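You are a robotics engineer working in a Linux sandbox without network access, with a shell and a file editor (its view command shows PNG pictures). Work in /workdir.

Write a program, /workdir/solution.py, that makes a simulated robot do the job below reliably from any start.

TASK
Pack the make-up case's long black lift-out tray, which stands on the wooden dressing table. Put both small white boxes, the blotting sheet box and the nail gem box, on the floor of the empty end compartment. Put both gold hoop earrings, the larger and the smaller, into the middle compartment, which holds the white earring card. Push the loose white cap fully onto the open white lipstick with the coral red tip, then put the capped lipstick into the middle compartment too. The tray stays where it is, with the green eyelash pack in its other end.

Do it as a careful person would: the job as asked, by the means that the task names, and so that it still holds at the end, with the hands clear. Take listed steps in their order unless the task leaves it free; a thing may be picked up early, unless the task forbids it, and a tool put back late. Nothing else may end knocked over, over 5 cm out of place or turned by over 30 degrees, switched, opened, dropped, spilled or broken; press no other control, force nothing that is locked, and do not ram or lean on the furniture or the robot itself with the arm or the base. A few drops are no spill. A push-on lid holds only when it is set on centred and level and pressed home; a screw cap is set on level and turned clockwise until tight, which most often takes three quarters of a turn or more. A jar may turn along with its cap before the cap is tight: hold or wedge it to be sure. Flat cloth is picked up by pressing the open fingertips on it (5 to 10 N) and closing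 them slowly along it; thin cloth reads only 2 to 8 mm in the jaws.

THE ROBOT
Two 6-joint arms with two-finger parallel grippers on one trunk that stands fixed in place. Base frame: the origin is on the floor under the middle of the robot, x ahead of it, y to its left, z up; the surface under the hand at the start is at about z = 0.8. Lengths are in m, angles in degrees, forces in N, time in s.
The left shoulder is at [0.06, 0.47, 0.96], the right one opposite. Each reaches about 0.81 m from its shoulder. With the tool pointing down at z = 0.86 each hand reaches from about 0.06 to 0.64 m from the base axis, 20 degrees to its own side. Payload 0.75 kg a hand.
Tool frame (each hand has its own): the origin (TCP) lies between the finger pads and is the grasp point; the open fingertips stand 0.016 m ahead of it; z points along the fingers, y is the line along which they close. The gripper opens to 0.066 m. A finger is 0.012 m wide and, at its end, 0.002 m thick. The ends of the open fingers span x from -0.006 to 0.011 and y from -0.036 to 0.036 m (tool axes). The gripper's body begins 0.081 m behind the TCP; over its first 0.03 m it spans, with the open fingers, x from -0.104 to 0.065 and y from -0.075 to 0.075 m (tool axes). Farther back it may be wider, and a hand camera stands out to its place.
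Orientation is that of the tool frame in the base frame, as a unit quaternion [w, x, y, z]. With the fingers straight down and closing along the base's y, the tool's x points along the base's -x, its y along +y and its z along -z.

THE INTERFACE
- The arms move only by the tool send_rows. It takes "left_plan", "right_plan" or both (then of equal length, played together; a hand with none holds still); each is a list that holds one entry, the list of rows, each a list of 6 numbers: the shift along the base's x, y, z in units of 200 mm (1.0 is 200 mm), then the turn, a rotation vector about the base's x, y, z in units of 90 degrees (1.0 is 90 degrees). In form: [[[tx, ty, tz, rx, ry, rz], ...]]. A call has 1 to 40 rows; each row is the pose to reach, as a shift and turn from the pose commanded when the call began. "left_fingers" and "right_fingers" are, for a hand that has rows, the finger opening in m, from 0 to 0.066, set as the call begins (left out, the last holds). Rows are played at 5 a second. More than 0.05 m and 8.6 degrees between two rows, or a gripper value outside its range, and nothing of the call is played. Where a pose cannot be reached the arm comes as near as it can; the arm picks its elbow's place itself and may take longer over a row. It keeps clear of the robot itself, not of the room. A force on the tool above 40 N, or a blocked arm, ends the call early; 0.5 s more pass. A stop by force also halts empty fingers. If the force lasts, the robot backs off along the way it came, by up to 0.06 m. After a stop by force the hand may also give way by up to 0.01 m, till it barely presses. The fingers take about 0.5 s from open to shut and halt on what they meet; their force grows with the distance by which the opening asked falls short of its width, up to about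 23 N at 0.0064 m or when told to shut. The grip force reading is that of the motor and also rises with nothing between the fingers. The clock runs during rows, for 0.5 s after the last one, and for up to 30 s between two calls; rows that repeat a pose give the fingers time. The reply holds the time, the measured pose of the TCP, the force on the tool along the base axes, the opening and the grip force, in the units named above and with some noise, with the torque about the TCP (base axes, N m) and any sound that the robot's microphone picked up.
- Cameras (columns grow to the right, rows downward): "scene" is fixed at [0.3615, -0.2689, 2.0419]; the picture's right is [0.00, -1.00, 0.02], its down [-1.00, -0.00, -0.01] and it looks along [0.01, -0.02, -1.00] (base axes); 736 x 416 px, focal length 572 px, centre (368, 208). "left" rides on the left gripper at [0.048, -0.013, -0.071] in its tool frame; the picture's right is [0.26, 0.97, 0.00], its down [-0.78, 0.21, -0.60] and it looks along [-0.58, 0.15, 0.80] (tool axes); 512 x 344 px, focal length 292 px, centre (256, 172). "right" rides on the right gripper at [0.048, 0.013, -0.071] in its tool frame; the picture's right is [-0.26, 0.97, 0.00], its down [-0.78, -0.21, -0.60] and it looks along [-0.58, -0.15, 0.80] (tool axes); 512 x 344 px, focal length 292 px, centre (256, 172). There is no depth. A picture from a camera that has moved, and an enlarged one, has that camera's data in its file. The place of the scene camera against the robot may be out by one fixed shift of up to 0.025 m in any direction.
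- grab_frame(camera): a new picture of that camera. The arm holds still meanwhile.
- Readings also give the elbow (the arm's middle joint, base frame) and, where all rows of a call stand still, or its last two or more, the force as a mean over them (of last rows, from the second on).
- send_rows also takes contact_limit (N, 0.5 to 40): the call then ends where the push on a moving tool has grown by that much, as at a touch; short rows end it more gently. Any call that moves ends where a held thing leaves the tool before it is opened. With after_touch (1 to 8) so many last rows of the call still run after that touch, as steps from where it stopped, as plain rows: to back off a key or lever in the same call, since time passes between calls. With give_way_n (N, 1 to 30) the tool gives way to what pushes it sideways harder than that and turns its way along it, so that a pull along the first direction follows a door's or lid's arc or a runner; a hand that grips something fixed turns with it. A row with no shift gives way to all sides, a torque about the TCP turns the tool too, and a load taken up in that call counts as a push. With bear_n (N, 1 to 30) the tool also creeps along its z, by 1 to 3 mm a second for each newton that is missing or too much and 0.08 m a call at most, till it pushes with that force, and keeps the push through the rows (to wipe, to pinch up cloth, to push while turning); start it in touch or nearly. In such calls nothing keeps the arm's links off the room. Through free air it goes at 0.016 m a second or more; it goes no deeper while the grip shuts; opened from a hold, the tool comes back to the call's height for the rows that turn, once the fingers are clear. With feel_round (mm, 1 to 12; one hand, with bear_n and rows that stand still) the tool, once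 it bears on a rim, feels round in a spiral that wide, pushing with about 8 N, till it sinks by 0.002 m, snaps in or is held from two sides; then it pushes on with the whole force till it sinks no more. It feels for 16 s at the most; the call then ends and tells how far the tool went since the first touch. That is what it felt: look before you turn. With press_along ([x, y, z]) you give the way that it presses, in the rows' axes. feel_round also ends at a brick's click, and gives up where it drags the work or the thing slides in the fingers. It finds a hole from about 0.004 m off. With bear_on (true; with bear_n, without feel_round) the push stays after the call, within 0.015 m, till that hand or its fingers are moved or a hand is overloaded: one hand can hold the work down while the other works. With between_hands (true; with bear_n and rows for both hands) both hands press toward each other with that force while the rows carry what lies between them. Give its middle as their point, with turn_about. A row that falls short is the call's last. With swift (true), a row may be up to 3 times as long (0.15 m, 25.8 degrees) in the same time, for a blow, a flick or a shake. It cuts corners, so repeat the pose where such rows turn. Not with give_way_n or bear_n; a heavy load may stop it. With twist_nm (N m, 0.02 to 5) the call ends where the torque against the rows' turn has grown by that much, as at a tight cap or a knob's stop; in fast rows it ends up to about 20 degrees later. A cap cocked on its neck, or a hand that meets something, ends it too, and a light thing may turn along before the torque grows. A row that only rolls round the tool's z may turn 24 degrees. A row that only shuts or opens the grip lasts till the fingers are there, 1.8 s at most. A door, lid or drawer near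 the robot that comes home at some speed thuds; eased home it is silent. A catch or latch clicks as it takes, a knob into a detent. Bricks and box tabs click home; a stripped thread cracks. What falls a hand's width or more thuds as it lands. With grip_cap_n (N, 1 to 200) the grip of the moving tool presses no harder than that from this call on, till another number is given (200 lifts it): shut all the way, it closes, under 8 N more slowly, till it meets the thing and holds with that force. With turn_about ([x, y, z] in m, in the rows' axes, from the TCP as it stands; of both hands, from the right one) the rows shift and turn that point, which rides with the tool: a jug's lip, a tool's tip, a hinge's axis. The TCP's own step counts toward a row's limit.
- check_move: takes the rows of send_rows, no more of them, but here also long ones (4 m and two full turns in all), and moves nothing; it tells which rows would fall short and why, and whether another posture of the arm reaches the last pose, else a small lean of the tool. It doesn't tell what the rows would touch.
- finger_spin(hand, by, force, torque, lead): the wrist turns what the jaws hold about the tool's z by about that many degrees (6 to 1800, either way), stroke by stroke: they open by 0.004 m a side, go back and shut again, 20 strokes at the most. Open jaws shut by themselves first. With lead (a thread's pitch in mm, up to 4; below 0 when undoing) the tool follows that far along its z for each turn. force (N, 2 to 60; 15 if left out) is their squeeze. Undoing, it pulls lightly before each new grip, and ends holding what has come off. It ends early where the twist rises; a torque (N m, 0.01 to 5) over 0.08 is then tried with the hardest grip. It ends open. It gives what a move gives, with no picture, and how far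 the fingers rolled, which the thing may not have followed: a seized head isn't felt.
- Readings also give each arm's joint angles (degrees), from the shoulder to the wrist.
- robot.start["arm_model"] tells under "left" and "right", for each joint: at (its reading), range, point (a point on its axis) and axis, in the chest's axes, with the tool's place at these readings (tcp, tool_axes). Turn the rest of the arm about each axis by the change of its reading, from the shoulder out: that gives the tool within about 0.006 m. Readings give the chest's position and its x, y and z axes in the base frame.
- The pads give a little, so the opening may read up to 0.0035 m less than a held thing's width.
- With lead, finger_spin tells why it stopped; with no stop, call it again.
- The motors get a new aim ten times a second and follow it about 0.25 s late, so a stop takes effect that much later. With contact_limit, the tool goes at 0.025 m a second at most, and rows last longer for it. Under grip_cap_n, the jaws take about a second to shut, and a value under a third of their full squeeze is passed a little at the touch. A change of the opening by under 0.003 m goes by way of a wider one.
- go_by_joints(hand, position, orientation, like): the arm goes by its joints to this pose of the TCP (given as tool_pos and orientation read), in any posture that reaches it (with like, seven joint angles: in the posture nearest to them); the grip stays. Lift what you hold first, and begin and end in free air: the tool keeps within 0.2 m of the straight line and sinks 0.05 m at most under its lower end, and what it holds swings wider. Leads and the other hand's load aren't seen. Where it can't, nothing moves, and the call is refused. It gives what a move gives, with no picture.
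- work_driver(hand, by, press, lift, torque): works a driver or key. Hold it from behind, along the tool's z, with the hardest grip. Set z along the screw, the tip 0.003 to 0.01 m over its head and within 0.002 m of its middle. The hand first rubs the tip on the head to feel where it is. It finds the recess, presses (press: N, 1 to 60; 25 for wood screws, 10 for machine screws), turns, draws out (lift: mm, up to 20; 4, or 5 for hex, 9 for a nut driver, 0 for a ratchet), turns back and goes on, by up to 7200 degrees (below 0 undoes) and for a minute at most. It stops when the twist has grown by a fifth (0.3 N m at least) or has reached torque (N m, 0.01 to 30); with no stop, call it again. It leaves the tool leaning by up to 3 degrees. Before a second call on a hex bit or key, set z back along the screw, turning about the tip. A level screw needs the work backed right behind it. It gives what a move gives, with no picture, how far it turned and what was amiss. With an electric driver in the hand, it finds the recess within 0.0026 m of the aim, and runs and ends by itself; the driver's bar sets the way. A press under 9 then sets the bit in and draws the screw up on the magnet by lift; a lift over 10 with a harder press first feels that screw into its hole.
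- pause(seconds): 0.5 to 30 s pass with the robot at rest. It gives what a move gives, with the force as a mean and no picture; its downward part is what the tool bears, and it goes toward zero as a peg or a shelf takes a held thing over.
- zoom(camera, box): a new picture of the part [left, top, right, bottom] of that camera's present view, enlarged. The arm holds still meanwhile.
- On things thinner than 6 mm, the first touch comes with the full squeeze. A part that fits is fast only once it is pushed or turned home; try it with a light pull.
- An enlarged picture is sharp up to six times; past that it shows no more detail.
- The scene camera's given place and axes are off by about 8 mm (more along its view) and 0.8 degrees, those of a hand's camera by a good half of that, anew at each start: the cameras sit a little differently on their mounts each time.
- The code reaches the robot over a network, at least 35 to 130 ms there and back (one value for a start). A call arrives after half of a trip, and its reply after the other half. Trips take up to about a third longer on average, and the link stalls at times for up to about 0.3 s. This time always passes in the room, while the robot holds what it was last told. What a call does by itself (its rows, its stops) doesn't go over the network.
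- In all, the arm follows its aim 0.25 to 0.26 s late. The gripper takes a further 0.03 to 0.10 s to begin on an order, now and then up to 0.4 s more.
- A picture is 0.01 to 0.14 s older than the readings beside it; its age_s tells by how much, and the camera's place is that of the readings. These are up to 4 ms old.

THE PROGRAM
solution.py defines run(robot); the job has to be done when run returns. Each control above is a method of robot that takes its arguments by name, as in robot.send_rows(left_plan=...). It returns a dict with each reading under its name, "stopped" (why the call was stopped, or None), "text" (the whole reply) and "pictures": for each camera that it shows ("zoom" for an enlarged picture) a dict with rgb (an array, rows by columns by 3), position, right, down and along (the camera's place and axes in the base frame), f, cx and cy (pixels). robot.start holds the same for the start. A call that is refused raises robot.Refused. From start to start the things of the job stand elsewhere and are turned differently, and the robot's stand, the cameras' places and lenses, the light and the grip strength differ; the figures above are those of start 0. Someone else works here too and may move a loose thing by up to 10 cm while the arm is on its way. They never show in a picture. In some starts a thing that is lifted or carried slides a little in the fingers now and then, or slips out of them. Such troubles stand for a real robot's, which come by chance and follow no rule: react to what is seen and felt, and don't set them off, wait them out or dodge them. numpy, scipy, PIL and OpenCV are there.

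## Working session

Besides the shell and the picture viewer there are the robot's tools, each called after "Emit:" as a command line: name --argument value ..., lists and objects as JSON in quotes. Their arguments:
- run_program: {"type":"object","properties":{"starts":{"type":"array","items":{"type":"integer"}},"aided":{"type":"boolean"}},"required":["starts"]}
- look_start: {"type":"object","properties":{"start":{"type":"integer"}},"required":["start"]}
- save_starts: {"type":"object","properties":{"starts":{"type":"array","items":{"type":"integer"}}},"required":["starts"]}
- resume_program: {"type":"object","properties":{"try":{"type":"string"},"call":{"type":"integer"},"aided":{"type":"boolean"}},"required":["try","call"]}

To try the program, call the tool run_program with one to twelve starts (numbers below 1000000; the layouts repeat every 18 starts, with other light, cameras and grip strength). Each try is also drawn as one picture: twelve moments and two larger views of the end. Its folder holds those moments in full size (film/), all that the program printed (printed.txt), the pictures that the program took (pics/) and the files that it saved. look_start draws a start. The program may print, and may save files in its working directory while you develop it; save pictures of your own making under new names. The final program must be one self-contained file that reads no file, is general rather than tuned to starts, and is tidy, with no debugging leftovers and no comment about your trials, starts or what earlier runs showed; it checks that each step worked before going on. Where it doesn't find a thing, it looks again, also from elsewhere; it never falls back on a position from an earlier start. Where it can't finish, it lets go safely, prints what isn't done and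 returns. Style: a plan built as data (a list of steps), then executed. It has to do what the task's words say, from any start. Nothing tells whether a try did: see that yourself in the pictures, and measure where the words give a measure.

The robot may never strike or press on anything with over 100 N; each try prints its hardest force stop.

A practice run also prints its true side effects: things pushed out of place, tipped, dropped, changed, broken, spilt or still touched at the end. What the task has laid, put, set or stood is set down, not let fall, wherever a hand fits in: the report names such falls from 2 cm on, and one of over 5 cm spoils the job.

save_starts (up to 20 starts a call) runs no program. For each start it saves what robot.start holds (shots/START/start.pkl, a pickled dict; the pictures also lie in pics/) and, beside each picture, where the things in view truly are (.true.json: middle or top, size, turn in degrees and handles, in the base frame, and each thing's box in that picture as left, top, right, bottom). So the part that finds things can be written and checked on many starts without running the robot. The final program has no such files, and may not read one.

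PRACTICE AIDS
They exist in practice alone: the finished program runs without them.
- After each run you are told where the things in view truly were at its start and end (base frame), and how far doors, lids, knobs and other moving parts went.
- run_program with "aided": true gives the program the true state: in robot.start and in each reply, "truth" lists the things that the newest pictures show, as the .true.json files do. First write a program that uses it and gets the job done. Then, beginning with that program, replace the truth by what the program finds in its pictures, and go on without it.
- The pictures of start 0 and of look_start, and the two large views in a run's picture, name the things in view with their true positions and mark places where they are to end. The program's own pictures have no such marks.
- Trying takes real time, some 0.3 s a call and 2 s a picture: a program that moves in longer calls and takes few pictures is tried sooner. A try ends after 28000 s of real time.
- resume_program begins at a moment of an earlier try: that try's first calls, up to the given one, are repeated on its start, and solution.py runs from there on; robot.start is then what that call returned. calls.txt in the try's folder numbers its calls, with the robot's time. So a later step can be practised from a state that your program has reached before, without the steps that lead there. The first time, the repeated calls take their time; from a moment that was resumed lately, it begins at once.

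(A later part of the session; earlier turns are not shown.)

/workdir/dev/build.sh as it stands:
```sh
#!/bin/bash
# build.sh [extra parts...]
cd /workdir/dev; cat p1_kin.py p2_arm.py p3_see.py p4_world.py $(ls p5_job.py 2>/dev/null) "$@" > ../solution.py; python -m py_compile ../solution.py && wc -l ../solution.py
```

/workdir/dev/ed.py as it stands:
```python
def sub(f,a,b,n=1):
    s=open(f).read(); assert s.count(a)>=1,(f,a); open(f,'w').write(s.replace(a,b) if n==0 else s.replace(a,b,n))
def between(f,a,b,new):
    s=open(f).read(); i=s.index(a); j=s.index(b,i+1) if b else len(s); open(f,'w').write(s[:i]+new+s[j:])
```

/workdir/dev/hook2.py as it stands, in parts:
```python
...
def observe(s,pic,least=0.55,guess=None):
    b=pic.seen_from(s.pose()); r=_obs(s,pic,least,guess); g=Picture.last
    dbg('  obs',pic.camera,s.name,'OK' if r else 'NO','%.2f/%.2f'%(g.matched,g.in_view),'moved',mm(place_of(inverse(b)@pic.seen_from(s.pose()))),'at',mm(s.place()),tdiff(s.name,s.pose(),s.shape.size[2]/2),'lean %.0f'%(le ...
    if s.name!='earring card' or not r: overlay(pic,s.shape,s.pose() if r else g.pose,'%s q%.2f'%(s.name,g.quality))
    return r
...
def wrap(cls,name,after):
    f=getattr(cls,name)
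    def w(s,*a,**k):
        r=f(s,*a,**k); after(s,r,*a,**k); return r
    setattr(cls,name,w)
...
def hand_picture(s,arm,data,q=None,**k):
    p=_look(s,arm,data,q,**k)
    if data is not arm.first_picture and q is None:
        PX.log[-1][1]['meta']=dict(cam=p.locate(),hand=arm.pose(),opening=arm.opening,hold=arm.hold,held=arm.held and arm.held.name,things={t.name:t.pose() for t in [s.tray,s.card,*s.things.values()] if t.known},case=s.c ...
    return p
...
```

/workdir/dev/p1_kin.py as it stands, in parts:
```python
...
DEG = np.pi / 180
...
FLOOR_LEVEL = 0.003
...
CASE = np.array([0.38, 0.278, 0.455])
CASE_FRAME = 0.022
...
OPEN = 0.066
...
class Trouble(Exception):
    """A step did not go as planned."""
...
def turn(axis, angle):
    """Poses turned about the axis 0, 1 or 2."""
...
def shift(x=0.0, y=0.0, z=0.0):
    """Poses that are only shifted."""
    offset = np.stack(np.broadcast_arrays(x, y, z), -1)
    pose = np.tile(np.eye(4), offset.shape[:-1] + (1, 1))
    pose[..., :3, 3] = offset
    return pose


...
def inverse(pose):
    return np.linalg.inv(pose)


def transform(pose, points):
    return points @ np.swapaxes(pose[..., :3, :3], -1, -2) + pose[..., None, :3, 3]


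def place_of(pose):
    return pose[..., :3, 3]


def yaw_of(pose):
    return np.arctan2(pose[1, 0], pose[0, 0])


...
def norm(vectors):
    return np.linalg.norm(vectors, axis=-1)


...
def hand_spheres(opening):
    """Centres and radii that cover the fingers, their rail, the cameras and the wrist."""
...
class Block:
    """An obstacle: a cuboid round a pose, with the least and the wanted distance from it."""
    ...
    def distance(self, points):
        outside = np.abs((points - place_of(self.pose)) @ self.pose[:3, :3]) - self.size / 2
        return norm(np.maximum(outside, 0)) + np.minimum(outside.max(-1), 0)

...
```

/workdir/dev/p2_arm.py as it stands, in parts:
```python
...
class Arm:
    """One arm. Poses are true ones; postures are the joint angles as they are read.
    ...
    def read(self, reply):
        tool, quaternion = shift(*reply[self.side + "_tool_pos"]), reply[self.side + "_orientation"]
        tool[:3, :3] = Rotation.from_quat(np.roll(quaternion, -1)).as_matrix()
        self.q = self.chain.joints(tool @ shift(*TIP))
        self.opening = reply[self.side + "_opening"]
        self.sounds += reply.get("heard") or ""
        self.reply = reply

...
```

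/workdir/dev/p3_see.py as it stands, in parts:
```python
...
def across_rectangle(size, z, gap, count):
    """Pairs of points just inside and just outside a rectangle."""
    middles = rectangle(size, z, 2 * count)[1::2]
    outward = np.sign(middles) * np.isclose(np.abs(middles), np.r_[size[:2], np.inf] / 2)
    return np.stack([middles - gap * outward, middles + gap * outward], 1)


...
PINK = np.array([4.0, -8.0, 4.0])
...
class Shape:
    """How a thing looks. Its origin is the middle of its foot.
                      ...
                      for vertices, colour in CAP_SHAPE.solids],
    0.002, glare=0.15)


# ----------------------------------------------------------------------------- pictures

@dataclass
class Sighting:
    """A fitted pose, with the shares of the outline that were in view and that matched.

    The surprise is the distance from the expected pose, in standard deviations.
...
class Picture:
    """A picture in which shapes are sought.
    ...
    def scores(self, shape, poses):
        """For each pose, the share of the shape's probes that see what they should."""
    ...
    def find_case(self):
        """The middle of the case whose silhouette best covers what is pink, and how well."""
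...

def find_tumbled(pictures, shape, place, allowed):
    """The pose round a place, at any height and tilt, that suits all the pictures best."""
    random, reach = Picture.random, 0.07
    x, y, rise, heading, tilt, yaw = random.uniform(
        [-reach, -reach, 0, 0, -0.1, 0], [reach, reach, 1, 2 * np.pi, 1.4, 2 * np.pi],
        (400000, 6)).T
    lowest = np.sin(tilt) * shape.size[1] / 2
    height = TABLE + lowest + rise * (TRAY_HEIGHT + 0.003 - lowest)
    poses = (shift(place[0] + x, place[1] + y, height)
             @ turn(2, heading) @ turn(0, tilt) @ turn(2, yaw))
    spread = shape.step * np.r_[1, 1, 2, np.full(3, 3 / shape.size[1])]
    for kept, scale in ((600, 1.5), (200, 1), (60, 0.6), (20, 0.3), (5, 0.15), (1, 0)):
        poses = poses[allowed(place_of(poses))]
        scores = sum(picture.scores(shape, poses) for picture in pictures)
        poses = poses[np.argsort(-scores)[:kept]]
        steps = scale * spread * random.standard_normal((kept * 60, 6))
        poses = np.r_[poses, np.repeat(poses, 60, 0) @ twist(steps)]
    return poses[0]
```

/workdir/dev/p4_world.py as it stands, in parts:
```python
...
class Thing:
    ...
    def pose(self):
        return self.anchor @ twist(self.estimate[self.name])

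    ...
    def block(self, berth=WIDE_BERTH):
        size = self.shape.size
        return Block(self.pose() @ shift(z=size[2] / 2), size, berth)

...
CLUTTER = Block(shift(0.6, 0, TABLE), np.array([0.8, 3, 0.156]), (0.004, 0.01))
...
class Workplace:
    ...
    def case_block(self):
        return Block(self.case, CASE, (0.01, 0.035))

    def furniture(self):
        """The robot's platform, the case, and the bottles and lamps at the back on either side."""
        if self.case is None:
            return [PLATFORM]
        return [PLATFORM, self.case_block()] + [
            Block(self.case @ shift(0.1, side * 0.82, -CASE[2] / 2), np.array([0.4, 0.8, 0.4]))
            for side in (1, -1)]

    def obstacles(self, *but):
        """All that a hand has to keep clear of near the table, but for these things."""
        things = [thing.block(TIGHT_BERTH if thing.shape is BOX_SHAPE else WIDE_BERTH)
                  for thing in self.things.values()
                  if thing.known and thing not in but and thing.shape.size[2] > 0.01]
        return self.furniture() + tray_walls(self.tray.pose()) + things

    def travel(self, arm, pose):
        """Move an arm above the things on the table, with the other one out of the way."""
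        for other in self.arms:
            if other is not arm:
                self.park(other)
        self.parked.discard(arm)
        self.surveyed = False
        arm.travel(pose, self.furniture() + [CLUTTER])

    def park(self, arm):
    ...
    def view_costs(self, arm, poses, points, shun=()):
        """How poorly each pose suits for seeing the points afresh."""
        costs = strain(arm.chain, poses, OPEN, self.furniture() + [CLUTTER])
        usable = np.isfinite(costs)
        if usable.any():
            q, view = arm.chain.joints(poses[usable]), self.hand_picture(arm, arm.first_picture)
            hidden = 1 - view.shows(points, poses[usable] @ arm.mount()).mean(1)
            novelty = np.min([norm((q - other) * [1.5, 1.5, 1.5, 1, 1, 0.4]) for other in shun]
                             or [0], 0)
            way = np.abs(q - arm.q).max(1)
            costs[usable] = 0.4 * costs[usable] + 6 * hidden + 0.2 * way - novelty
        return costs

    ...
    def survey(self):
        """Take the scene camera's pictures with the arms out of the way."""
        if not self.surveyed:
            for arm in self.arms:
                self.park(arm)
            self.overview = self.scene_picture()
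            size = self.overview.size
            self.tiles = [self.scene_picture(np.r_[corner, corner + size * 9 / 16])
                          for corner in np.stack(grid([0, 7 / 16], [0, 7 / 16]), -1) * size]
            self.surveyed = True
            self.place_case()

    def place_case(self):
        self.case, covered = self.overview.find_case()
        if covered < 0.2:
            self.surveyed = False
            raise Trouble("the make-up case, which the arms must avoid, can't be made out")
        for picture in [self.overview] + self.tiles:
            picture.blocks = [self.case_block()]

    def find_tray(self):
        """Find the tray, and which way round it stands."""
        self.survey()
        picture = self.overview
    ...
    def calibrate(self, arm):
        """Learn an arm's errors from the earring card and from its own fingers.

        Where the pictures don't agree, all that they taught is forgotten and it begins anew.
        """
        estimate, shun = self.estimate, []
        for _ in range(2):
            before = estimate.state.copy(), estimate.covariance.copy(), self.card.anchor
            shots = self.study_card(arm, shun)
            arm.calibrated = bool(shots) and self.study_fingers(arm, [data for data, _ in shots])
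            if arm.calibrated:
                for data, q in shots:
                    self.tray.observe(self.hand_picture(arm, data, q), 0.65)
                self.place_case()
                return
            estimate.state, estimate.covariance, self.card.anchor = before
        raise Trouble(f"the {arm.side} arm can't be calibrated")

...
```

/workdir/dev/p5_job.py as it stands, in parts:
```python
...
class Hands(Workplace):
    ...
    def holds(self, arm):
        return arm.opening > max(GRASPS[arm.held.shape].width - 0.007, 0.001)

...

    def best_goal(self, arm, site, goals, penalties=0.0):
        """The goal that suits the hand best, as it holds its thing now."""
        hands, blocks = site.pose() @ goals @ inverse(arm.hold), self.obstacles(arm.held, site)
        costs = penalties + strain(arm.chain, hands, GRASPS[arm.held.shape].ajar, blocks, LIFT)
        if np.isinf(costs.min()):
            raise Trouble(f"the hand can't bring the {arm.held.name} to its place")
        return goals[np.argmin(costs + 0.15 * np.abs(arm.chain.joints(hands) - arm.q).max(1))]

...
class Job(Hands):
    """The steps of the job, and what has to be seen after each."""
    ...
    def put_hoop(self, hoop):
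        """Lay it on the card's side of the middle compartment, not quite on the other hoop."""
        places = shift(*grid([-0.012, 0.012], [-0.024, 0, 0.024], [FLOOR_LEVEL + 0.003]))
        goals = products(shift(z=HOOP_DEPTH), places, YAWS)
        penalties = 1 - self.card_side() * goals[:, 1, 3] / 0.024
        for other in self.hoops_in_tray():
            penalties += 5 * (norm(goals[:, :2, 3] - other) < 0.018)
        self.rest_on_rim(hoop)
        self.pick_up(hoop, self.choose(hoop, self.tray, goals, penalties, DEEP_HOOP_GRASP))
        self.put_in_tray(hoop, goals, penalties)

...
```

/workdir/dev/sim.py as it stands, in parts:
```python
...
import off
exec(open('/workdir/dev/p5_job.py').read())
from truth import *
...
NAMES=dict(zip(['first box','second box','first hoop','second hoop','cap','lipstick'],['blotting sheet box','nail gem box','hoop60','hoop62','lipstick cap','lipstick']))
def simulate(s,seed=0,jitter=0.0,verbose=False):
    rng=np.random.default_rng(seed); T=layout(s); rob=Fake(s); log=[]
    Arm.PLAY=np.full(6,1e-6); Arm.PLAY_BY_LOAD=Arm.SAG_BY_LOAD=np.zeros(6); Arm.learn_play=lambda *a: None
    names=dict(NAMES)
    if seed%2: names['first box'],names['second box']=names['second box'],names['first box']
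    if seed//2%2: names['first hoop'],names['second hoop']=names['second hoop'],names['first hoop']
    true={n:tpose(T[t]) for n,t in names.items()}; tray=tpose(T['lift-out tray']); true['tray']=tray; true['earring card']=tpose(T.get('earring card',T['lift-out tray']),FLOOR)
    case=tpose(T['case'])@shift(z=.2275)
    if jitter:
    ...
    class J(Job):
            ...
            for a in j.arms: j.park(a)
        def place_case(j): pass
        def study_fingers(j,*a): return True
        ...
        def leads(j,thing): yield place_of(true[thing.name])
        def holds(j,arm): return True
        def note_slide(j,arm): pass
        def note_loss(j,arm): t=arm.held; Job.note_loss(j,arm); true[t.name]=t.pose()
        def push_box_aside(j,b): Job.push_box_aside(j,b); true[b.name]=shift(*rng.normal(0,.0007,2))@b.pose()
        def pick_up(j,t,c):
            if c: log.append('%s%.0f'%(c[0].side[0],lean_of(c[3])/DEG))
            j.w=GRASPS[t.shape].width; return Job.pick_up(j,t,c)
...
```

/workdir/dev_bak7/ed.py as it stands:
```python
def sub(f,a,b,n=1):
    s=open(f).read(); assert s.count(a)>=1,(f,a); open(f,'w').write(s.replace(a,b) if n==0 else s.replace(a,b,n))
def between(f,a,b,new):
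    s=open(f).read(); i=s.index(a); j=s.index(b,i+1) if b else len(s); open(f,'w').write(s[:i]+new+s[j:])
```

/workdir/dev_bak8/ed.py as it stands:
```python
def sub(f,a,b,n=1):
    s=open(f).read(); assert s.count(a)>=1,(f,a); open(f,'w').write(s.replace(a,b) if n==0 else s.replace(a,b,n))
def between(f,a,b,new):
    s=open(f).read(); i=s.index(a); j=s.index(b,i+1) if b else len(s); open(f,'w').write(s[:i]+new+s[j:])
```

```bash
cd /workdir/dev; cat > /tmp/e1.py <<'E'
from ed import sub
sub('p3_see.py','''    0.002, glare=0.15)

''','''    0.002, glare=0.15)
CASE_PANELS = Shape(
    PINK, np.concatenate([
        transform(turn(2, yaw * DEG) @ turn(1, 90 * DEG),
                  across_rectangle(CASE[[2, along]] - 2 * CASE_FRAME, CASE[1 - along] / 2, gap, 12))
        for yaw, along in ((90, 0), (180, 1), (270, 0)) for gap in (0.004, 0.012)]),
    [], 0.005)

''')
sub('p3_see.py','''def find_tumbled(pictures''','''def refine_case(pictures, case):
    """The pose near the case's that suits the edges of its panels best, if enough are seen."""
    def moved(x, y, yaw):
        return case @ shift(x, y) @ turn(2, yaw)

    best = differential_evolution(
        lambda values: -sum(picture.scores(CASE_PANELS, moved(*values)) for picture in pictures),
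        [(-0.06, 0.06), (-0.05, 0.05), (-0.12, 0.12)], popsize=40, maxiter=25, polish=False,
        vectorized=True, updating="deferred", seed=Picture.random)
    return moved(*best.x) if -best.fun > 0.12 else case


def find_tumbled(pictures''')
sub('p4_world.py','''    def obstacles(self, *but):''','''    def surroundings(self, arm):
        """All that an arm has to keep clear of on its way, the more so if it isn't calibrated."""
        wary = self.case is not None and not arm.calibrated
        return self.furniture() + [CLUTTER] + [Block(self.case, CASE, (0.025, 0.055))] * wary

    def obstacles(self, *but):''')
sub('p4_world.py','arm.travel(pose, self.furniture() + [CLUTTER])','arm.travel(pose, self.surroundings(arm))')
sub('p4_world.py','''                       self.furniture() + [CLUTTER])
            self.parked''','''                       self.surroundings(arm))
            self.parked''')
sub('p4_world.py','poses, OPEN, self.furniture() + [CLUTTER])','poses, OPEN, self.surroundings(arm))')
sub('p4_world.py','''            self.surveyed = True
            self.place_case()

    def place_case(self):
        self.case, covered = self.overview.find_case()
        if covered < 0.2:
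            self.surveyed = False
            raise Trouble("the make-up case, which the arms must avoid, can't be made out")
        for picture in [self.overview] + self.tiles:
            picture.blocks = [self.case_block()]
''','''            self.place_case()
            for picture in [self.overview] + self.tiles:
                picture.blocks = [self.case_block()]
            self.surveyed = True

    def place_case(self):
        """Take the case's place from the scene camera, unless the hands have seen it better."""
        case, covered = self.overview.find_case()
        if covered < 0.2:
            raise Trouble("the make-up case, which the arms must avoid, can't be made out")
        if self.case is None or norm(place_of(case - self.case)) > 0.06:
            self.case = case
''')
sub('p4_world.py','''                for data, q in shots:
                    self.tray.observe(self.hand_picture(arm, data, q), 0.65)
                self.place_case()
                return
''','''                pictures = [self.hand_picture(arm, data, q) for data, q in shots]
                for picture in pictures:
                    self.tray.observe(picture, 0.65)
                self.case = refine_case(pictures, self.case)
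                return
''')
sub('p5_job.py','''        """The goal that suits the hand best, as it holds its thing now."""''','''        """The goal that suits the hand best, as it holds its thing now, and spares the card."""''')
sub('p5_job.py','''        if np.isinf(costs.min()):
            raise Trouble(f"the hand can't bring the {arm.held.name} to its place")''','''        costs += 2 * (self.card.block().distance(place_of(hands)) < 0.008)
        if np.isinf(costs.min()):
            raise Trouble(f"the hand can't bring the {arm.held.name} to its place")''')
E
PYTHONPATH=. python /tmp/e1.py
cat >> hook2.py <<'E'

_rc=refine_case
def refine_case(pics,case):
    r=_rc(pics,case); dbg('  CASE',mm(place_of(case)[:2]),'%.1f'%(yaw_of(case)/DEG),'->',mm(place_of(r)[:2]),'%.1f'%(yaw_of(r)/DEG),'scores',np.array([p.scores(CASE_PANELS,r[None])[0] for p in pics])); return r
WAYS=[]
_fo=Arm.follow
def follow(a,postures,pace=1.0):
    WAYS.append((a,np.array(postures),a.opening,a.calibrated,PX.n)); _fo(a,postures,pace); WAYS.append((a,a.q[None],a.opening,a.calibrated,PX.n))
Arm.follow=follow
def clearances(job):
    out={}
    for a,Q,o,cal,n in WAYS:
        if not a.calibrated: continue
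        c,r=hand_spheres(o); g=min((job.case_block().distance(transform(a.pose(q),c))-r).min() for q in Q)
        out[a.side,cal]=min(out.get((a.side,cal),(9,0)),(round(g*1e3),n)) if (a.side,cal) in out else (round(g*1e3),n)
    dbg('CLEARANCE',out)
wrap(Hands,'withdraw',lambda s,r: clearances(s))
wrap(Hands,'best_goal',lambda s,r,arm,site,*a: dbg('  goal',arm.held.name,mm(place_of(r)),'tips to card',mm(s.card.block().distance(place_of(site.pose()@r@inverse(arm.hold))))))
E
sed -i 's/        def place_case(j): pass/        def place_case(j): pass/; s/^def simulate/refine_case=lambda p,c: c\noff.refine_case=refine_case\ndef simulate/' sim.py
python - <<'E'
import re
s=open('sim.py').read()
if 'def best_goal' not in s:
    s=s.replace("        def holds(j,arm): return True\n","        def holds(j,arm): return True\n        def best_goal(j,arm,site,*a):\n            r=Job.best_goal(j,arm,site,*a)\n            if 'hoop' in arm.held.name or 'lip' in arm.held.name: log.append('g%s d%.0f'%((place_of(r)[:2]*1e3).round(),1e3*j.card.block().distance(place_of(site.pose()@r@inverse(arm.hold)))))\n            return r\n")
    open('sim.py','w').write(s)
E
nproc; (python sim.py 'range(0,9)' '[0]' > /tmp/s1.txt 2>&1 &  python sim.py 'range(9,18)' '[0]' > /tmp/s2.txt 2>&1; wait); cat /tmp/s1.txt /tmp/s2.txt
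```

```text
2
0 0 OK t=262 cpu 12 ready r | r0 | r15 | r15 | r5 | g[-12.   0.] d11 | r0 | r5 | g[12.  0.] d26 | r0 | g[  0. -38.] d59
1 0 OK t=273 cpu 14 ready lr | l0 | l0 | l0 | l0 | g[12.  0.] d12 | r0 | r5 | g[-12.   0.] d16 | r0 | g[ 24. -38.] d62
2 0 OK t=274 cpu 15 ready lr | l0 | l0 | l10 | l5 | g[12.  0.] d12 | r0 | r5 | g[-12.   0.] d16 | r15 | g[ 24. -38.] d62
3 0 OK t=356 cpu 17 ready lr | l5 | l0 | l5 | l5 | g[12.  0.] d13 | r20 | l5 | g[-12.   0.] d19 | r0 | While trying to put the capped lipstick into the middle compartment: the hand can't bring the lipstick to its place. | r20 | g[-24. -38.] d44
4 0 OK t=267 cpu 13 ready lr | l10 | l0 | l30 | r10 | g[-12.   0.] d10 | r15 | r15 | g[12.  0.] d24 | r0 | g[ 24. -38.] d62
5 0 OK t=265 cpu 13 ready lr | l0 | l0 | l25 | r5 | g[12.  0.] d11 | r5 | r0 | g[-12.   0.] d19 | r0 | g[ 24. -38.] d62
6 0 OK t=359 cpu 15 ready lr | l10 | r0 | l10 | r0 | l15 | r5 | g[12.  0.] d11 | r0 | r5 | g[-12.   0.] d12 | r10 | g[-24. -38.] d57
7 0 OK t=277 cpu 12 ready l | l0 | l0 | l5 | l5 | g[12.  0.] d11 | l25 | l5 | g[-12.   0.] d16 | l0 | g[  0. -38.] d58
8 0 OK t=266 cpu 13 ready lr | l10 | l0 | l30 | r5 | g[12.  0.] d25 | r10 | r0 | g[-12.   0.] d19 | r0 | g[ 24. -38.] d62
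9 0 OK t=349 cpu 16 ready lr | l5 | r0 | l5 | r0 | l0 | r5 | g[-12.   0.] d12 | r0 | r5 | g[12.  0.] d24 | r0 | g[-24. -38.] d57
10 0 OK t=287 cpu 16 ready lr | l0 | l0 | l20 | r5 | g[-12.   0.] d18 | r0 | r5 | g[12.  0.] d24 | r25 | g[-24. -38.] d56
11 0 OK t=285 cpu 13 ready lr | l0 | l0 | l25 | l20 | g[12. 24.] d3 | r0 | r5 | g[-12.   0.] d16 | r0 | g[ 24. -38.] d61
12 0 OK t=308 cpu 14 ready lr | l5 | l0 | l25 | r5 | g[-12.   0.] d19 | r15 | r5 | g[12.  0.] d24 | r0 | g[-24. -38.] d57
13 0 OK t=275 cpu 13 ready lr | l0 | l0 | l25 | r5 | g[-12.   0.] d19 | r0 | r5 | g[12.  0.] d24 | r0 | g[-24. -38.] d57
14 0 OK t=273 cpu 13 ready lr | l0 | l0 | l15 | l10 | g[-12.   0.] d19 | r5 | r5 | g[12.  0.] d24 | r10 | g[-24. -38.] d57
15 0 OK t=271 cpu 12 ready lr | l5 | l0 | l25 | l5 | g[12.  0.] d12 | r0 | r5 | g[-12.   0.] d16 | r0 | g[ 24. -38.] d62
16 0 OK t=323 cpu 15 ready lr | l5 | r0 | l5 | r0 | l0 | r5 | g[12.  0.] d11 | r0 | r5 | g[-12.   0.] d11 | r10 | g[-24. -38.] d57
17 0 OK t=290 cpu 15 ready lr | l10 | l5 | l30 | r5 | g[-12.   0.] d15 | r10 | r5 | g[12.  0.] d25 | r0 | g[ 24. -38.] d62
```

```bash
cd /workdir/dev; cat > /tmp/e2.py <<'E'
from ed import sub
sub('p5_job.py','''as it holds its thing now, and spares the card."""''','''as it holds its thing now."""''')
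sub('p5_job.py','''        costs += 2 * (self.card.block().distance(place_of(hands)) < 0.008)
''','')
E
PYTHONPATH=. python /tmp/e2.py; for f in ../runs/034_*/debug.txt; do echo $f; grep -B4 'RING before' $f | grep -E 'lower|RING before' | awk '/lower/{l=$0} /RING/{print l; print $0}' | grep -B1 -E 'in tray \[.* +([0-9]|1[0-9]|2[0-9])\.[0-9]?\]' | cut -c1-170; done
```

```text
../runs/034_start101/debug.txt
[100 166]     lower [-0.8 -0.8  0.6] [-0.1 -0.1  0.1] z 804.3 F [2.0, 3.6, 5.9]
[100 166]    RING before in tray [-1.6 22.1 20. ] tilt 7 tips [8.3 2.9 4.3] open 0.003 inhand [ 5.7  7.6 -2.6]
--
[148 232]     lower [ 0.7 -0.3  4.1] [-0.3 -0.3 -0.2] z 805.5 F [1.6, -1.6, 7.1]
[148 232]    RING before in tray [-0.5 22.4  5. ] tilt 0 tips [-16.   28.6   5.5] open 0.0025 inhand [ 7.8 12.7 14.6]
../runs/034_start22/debug.txt
[81 151]     lower [1.  0.6 0.6] [-0.  -0.1 -0.1] z 852.1 F [-10.8, -18.2, 1.8]
[81 151]    RING before in tray [-64.2  64.2  54. ] tilt 3 tips [-88.2  55.6  52.1] open 0.0033 inhand [ 6.2 -2.8  0.6]
--
[137 251]     lower [ 0.2  0.3 -1.2] [-0.1  0.   0. ] z 804.3 F [1.2, 0.7, 5.1]
[137 251]    RING before in tray [-15.6  24.5  17. ] tilt 4 tips [-29.3   1.5   4.3] open 0.0035 inhand [-3.1  1.4 -0.1]
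--
[187 334]     lower [-1.3  0.8 -0.1] [-0.  -0.1 -0.1] z 805.2 F [2.6, 5.4, 5.9]
[187 334]    RING before in tray [ 8.2 21.  19. ] tilt 6 tips [26.8 -0.6  5.2] open 0.0024 inhand [-2.8  0.1 -2.5]
../runs/034_start26/debug.txt
[119 208]     lower [0.6 0.  0.6] [ 0.2 -0.1  0.4] z 804.5 F [4.0, 4.1, 7.6]
[119 208]    RING before in tray [-14.4  21.7  22. ] tilt 14 tips [8.9 5.6 4.5] open 0.0041 inhand [-2.8  0.2 -4.5]
--
[176 289]     lower [ 0.3 -0.1  0.1] [0.1 0.1 0.1] z 803.8 F [-0.4, 2.8, 7.0]
[176 289]    RING before in tray [ 8.6 23.2 20. ] tilt 8 tips [20.8 -2.6  3.8] open 0.0019 inhand [-3.4  0.2 -2.9]
../runs/034_start30/debug.txt
[95 174]     lower [-0.2 -1.6  0. ] [-0.2 -0.2  0. ] z 851.4 F [2.0, 3.5, 5.7]
[95 174]    RING before in tray [69.1 58.6 53. ] tilt 1 tips [79.6 35.9 51.4] open 0.0043 inhand [-7.3 -3.3  0.7]
[118 208]     lower [-0.4  0.8  0.3] [-0.  -0.2 -0. ] z 804.6 F [2.4, 2.5, 4.8]
[118 208]    RING before in tray [-8.2 22.6 18. ] tilt 3 tips [6.7 3.2 4.6] open 0.0031 inhand [ 2.5  3.9 -0.5]
--
[165 278]     lower [0.4 0.2 0.6] [ 0.4 -0.3  0.2] z 804.8 F [2.5, 2.4, 4.3]
[165 278]    RING before in tray [16.9 21.9 18. ] tilt 5 tips [20.3 -2.5  4.8] open 0.0017 inhand [4.3 3.6 0.4]
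../runs/034_start32/debug.txt
../runs/034_start35/debug.txt
[124 233]     lower [ 0.  -0.4  0.2] [-0.1  0.3  0.2] z 804.5 F [3.3, 3.4, 5.7]
[124 233]    RING before in tray [-13.2  22.9  18. ] tilt 5 tips [4.8 1.  4.5] open 0.0031 inhand [-1.7  0.3 -0.9]
[145 266]     lower [0.6 0.8 1.8] [ 0.  -0.3  0.2] z 851.9 F [3.5, 5.2, 9.5]
[145 266]    RING before in tray [56.6 57.4 53. ] tilt 1 tips [84.6 47.2 51.9] open 0.0024 inhand [-2.2 -1.1  0.6]
[168 296]     lower [ 1.7 -0.7  0.3] [-0.  0.  0.] z 804.8 F [2.9, 4.0, 5.0]
[168 296]    RING before in tray [ 9.8 25.1 18. ] tilt 5 tips [21.5 -1.2  4.8] open 0.0024 inhand [-2.8 -0.2 -0.9]
../runs/034_start39/debug.txt
[97 165]     lower [-0.1 -0.6  1.5] [ 0.  -0.2 -0.3] z 804.5 F [3.1, -3.1, 6.0]
[97 165]    RING before in tray [ 8.7 26.  22. ] tilt 11 tips [-16.8  25.    4.5] open 0.0037 inhand [ 2.1 -2.7 -3.1]
--
[147 237]     lower [ 0.4 -0.3  1.9] [-0.3  0.1  0.3] z 803.6 F [1.5, -4.4, 13.3]
[147 237]    RING before in tray [ 9.9 25.3  5. ] tilt 0 tips [14.9 15.5  3.6] open 0.0022 inhand [ 8.7 20.9 13.6]
../runs/034_start43/debug.txt
[77 152]     lower [ 1.2 -0.2  1.8] [ 0.  -0.2 -0.1] z 854.7 F [3.8, 1.3, 8.0]
[77 152]    RING before in tray [-60.7 -58.2  54. ] tilt 2 tips [-78.7 -37.6  54.7] open 0.0026 inhand [0.3 1.4 0.4]
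[99 183]     lower [-0.5  0.3  0.7] [ 0.3 -0.2 -0.3] z 805.9 F [4.3, 2.1, 6.9]
[99 183]    RING before in tray [-13.7  24.2  19. ] tilt 5 tips [15.5 31.8  5.9] open 0.0026 inhand [ 0.1 -2.  -1.1]
--
[143 248]     lower [-0.8 -0.9 -0.6] [ 0.2 -0.  -0.1] z 804.4 F [4.8, -0.5, 8.3]
[143 248]    RING before in tray [ 8.2 23.9 16. ] tilt 4 tips [19.2 -2.2  4.4] open 0.0029 inhand [-3.1  0.2  0.4]
```

```bash
cd /workdir/dev; cat > /tmp/e3.py <<'E'
from ed import sub
sub('p5_job.py','[-0.024, 0, 0.024], [FLOOR_LEVEL + 0.003]))','[-0.024, 0, 0.024], [FLOOR_LEVEL + 0.004]))')
E
PYTHONPATH=. python /tmp/e3.py; ./build.sh hook.py hook2.py; (python sim.py 'range(0,9)' '[1]' > /tmp/s1.txt 2>&1 &  python sim.py 'range(9,18)' '[1]' > /tmp/s2.txt 2>&1; wait); cat /tmp/s1.txt /tmp/s2.txt | cut -c1-220
```

```text
2069 ../solution.py
0 1 OK t=259 cpu 12 ready r | r15 | r0 | r15 | r5 | g[-12.  24.] d3 | r0 | r5 | g[12. 24.] d4 | r0 | g[-24. -38.] d57
1 1 OK t=275 cpu 13 ready lr | l0 | l0 | l0 | l0 | g[12. 24.] d3 | r0 | r5 | g[-12.  24.] d3 | r0 | g[ 24. -38.] d62
2 1 OK t=285 cpu 13 ready lr | l0 | l0 | l10 | l5 | g[12. 24.] d3 | r0 | r5 | g[-12.  24.] d3 | r15 | g[ 24. -38.] d62
3 1 OK t=344 cpu 13 ready lr | l5 | l0 | l5 | l5 | g[-12.  24.] d3 | r20 | l5 | g[12. 24.] d3 | r0 | While trying to put the capped lipstick into the middle compartment: the hand can't bring the lipstick to its place. | 
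4 1 OK t=265 cpu 10 ready lr | l0 | l5 | l30 | r10 | g[-12.  24.] d3 | r15 | r15 | g[12. 24.] d3 | r0 | g[ 24. -38.] d62
5 1 OK t=269 cpu 10 ready lr | l0 | l0 | l25 | r5 | g[12. 24.] d3 | r5 | r0 | g[-12.  24.] d3 | r0 | g[ 24. -38.] d62
6 1 OK t=355 cpu 13 ready lr | l10 | r0 | l10 | r0 | l15 | r5 | g[12. 24.] d3 | r0 | r5 | g[-12.  24.] d3 | r10 | g[-24. -38.] d57
7 1 OK t=271 cpu 9 ready l | l0 | l0 | l5 | l5 | g[12. 24.] d3 | l25 | l5 | g[-12.  24.] d3 | l0 | g[-24. -38.] d57
8 1 OK t=272 cpu 9 ready lr | l10 | l0 | l30 | r5 | g[-12.  24.] d3 | r10 | r0 | g[12. 24.] d3 | r0 | g[ 24. -38.] d62
9 1 OK t=334 cpu 15 ready lr | l5 | r0 | l5 | r0 | l0 | r5 | g[12. 24.] d3 | r0 | r5 | g[-12.  24.] d3 | r0 | g[-24. -38.] d57
10 1 OK t=288 cpu 12 ready lr | l0 | l0 | l20 | r5 | g[-12.  24.] d3 | r0 | r5 | g[12. 24.] d3 | r25 | g[ 24. -38.] d61
11 1 OK t=283 cpu 12 ready lr | l0 | l0 | l25 | l20 | g[12. 24.] d4 | r0 | r5 | g[-12.  24.] d3 | r0 | g[ 24. -38.] d61
12 1 OK t=294 cpu 11 ready lr | l5 | l0 | l25 | r5 | g[-12.  24.] d3 | r15 | r5 | g[12. 24.] d3 | r0 | g[ 24. -38.] d62
13 1 OK t=268 cpu 11 ready lr | l0 | l0 | l25 | r5 | g[-12.  24.] d3 | r0 | r5 | g[12. 24.] d3 | r0 | g[ 24. -38.] d62
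14 1 OK t=274 cpu 10 ready lr | l0 | l0 | l15 | l10 | g[-12.  24.] d3 | r5 | r5 | g[12. 24.] d3 | r10 | g[ 24. -38.] d62
15 1 OK t=272 cpu 11 ready lr | l0 | l5 | l25 | l5 | g[12. 24.] d3 | r0 | r10 | g[-12.  24.] d3 | r0 | g[ 24. -38.] d62
16 1 OK t=319 cpu 13 ready lr | l5 | r0 | l5 | r0 | l0 | r5 | g[12. 24.] d3 | r0 | r5 | g[-12.  24.] d3 | r10 | g[ 24. -38.] d62
17 1 OK t=292 cpu 11 ready lr | l10 | l5 | l30 | r5 | g[-12.  24.] d3 | r10 | r5 | g[12. 24.] d4 | r0 | g[ 24. -38.] d62
```

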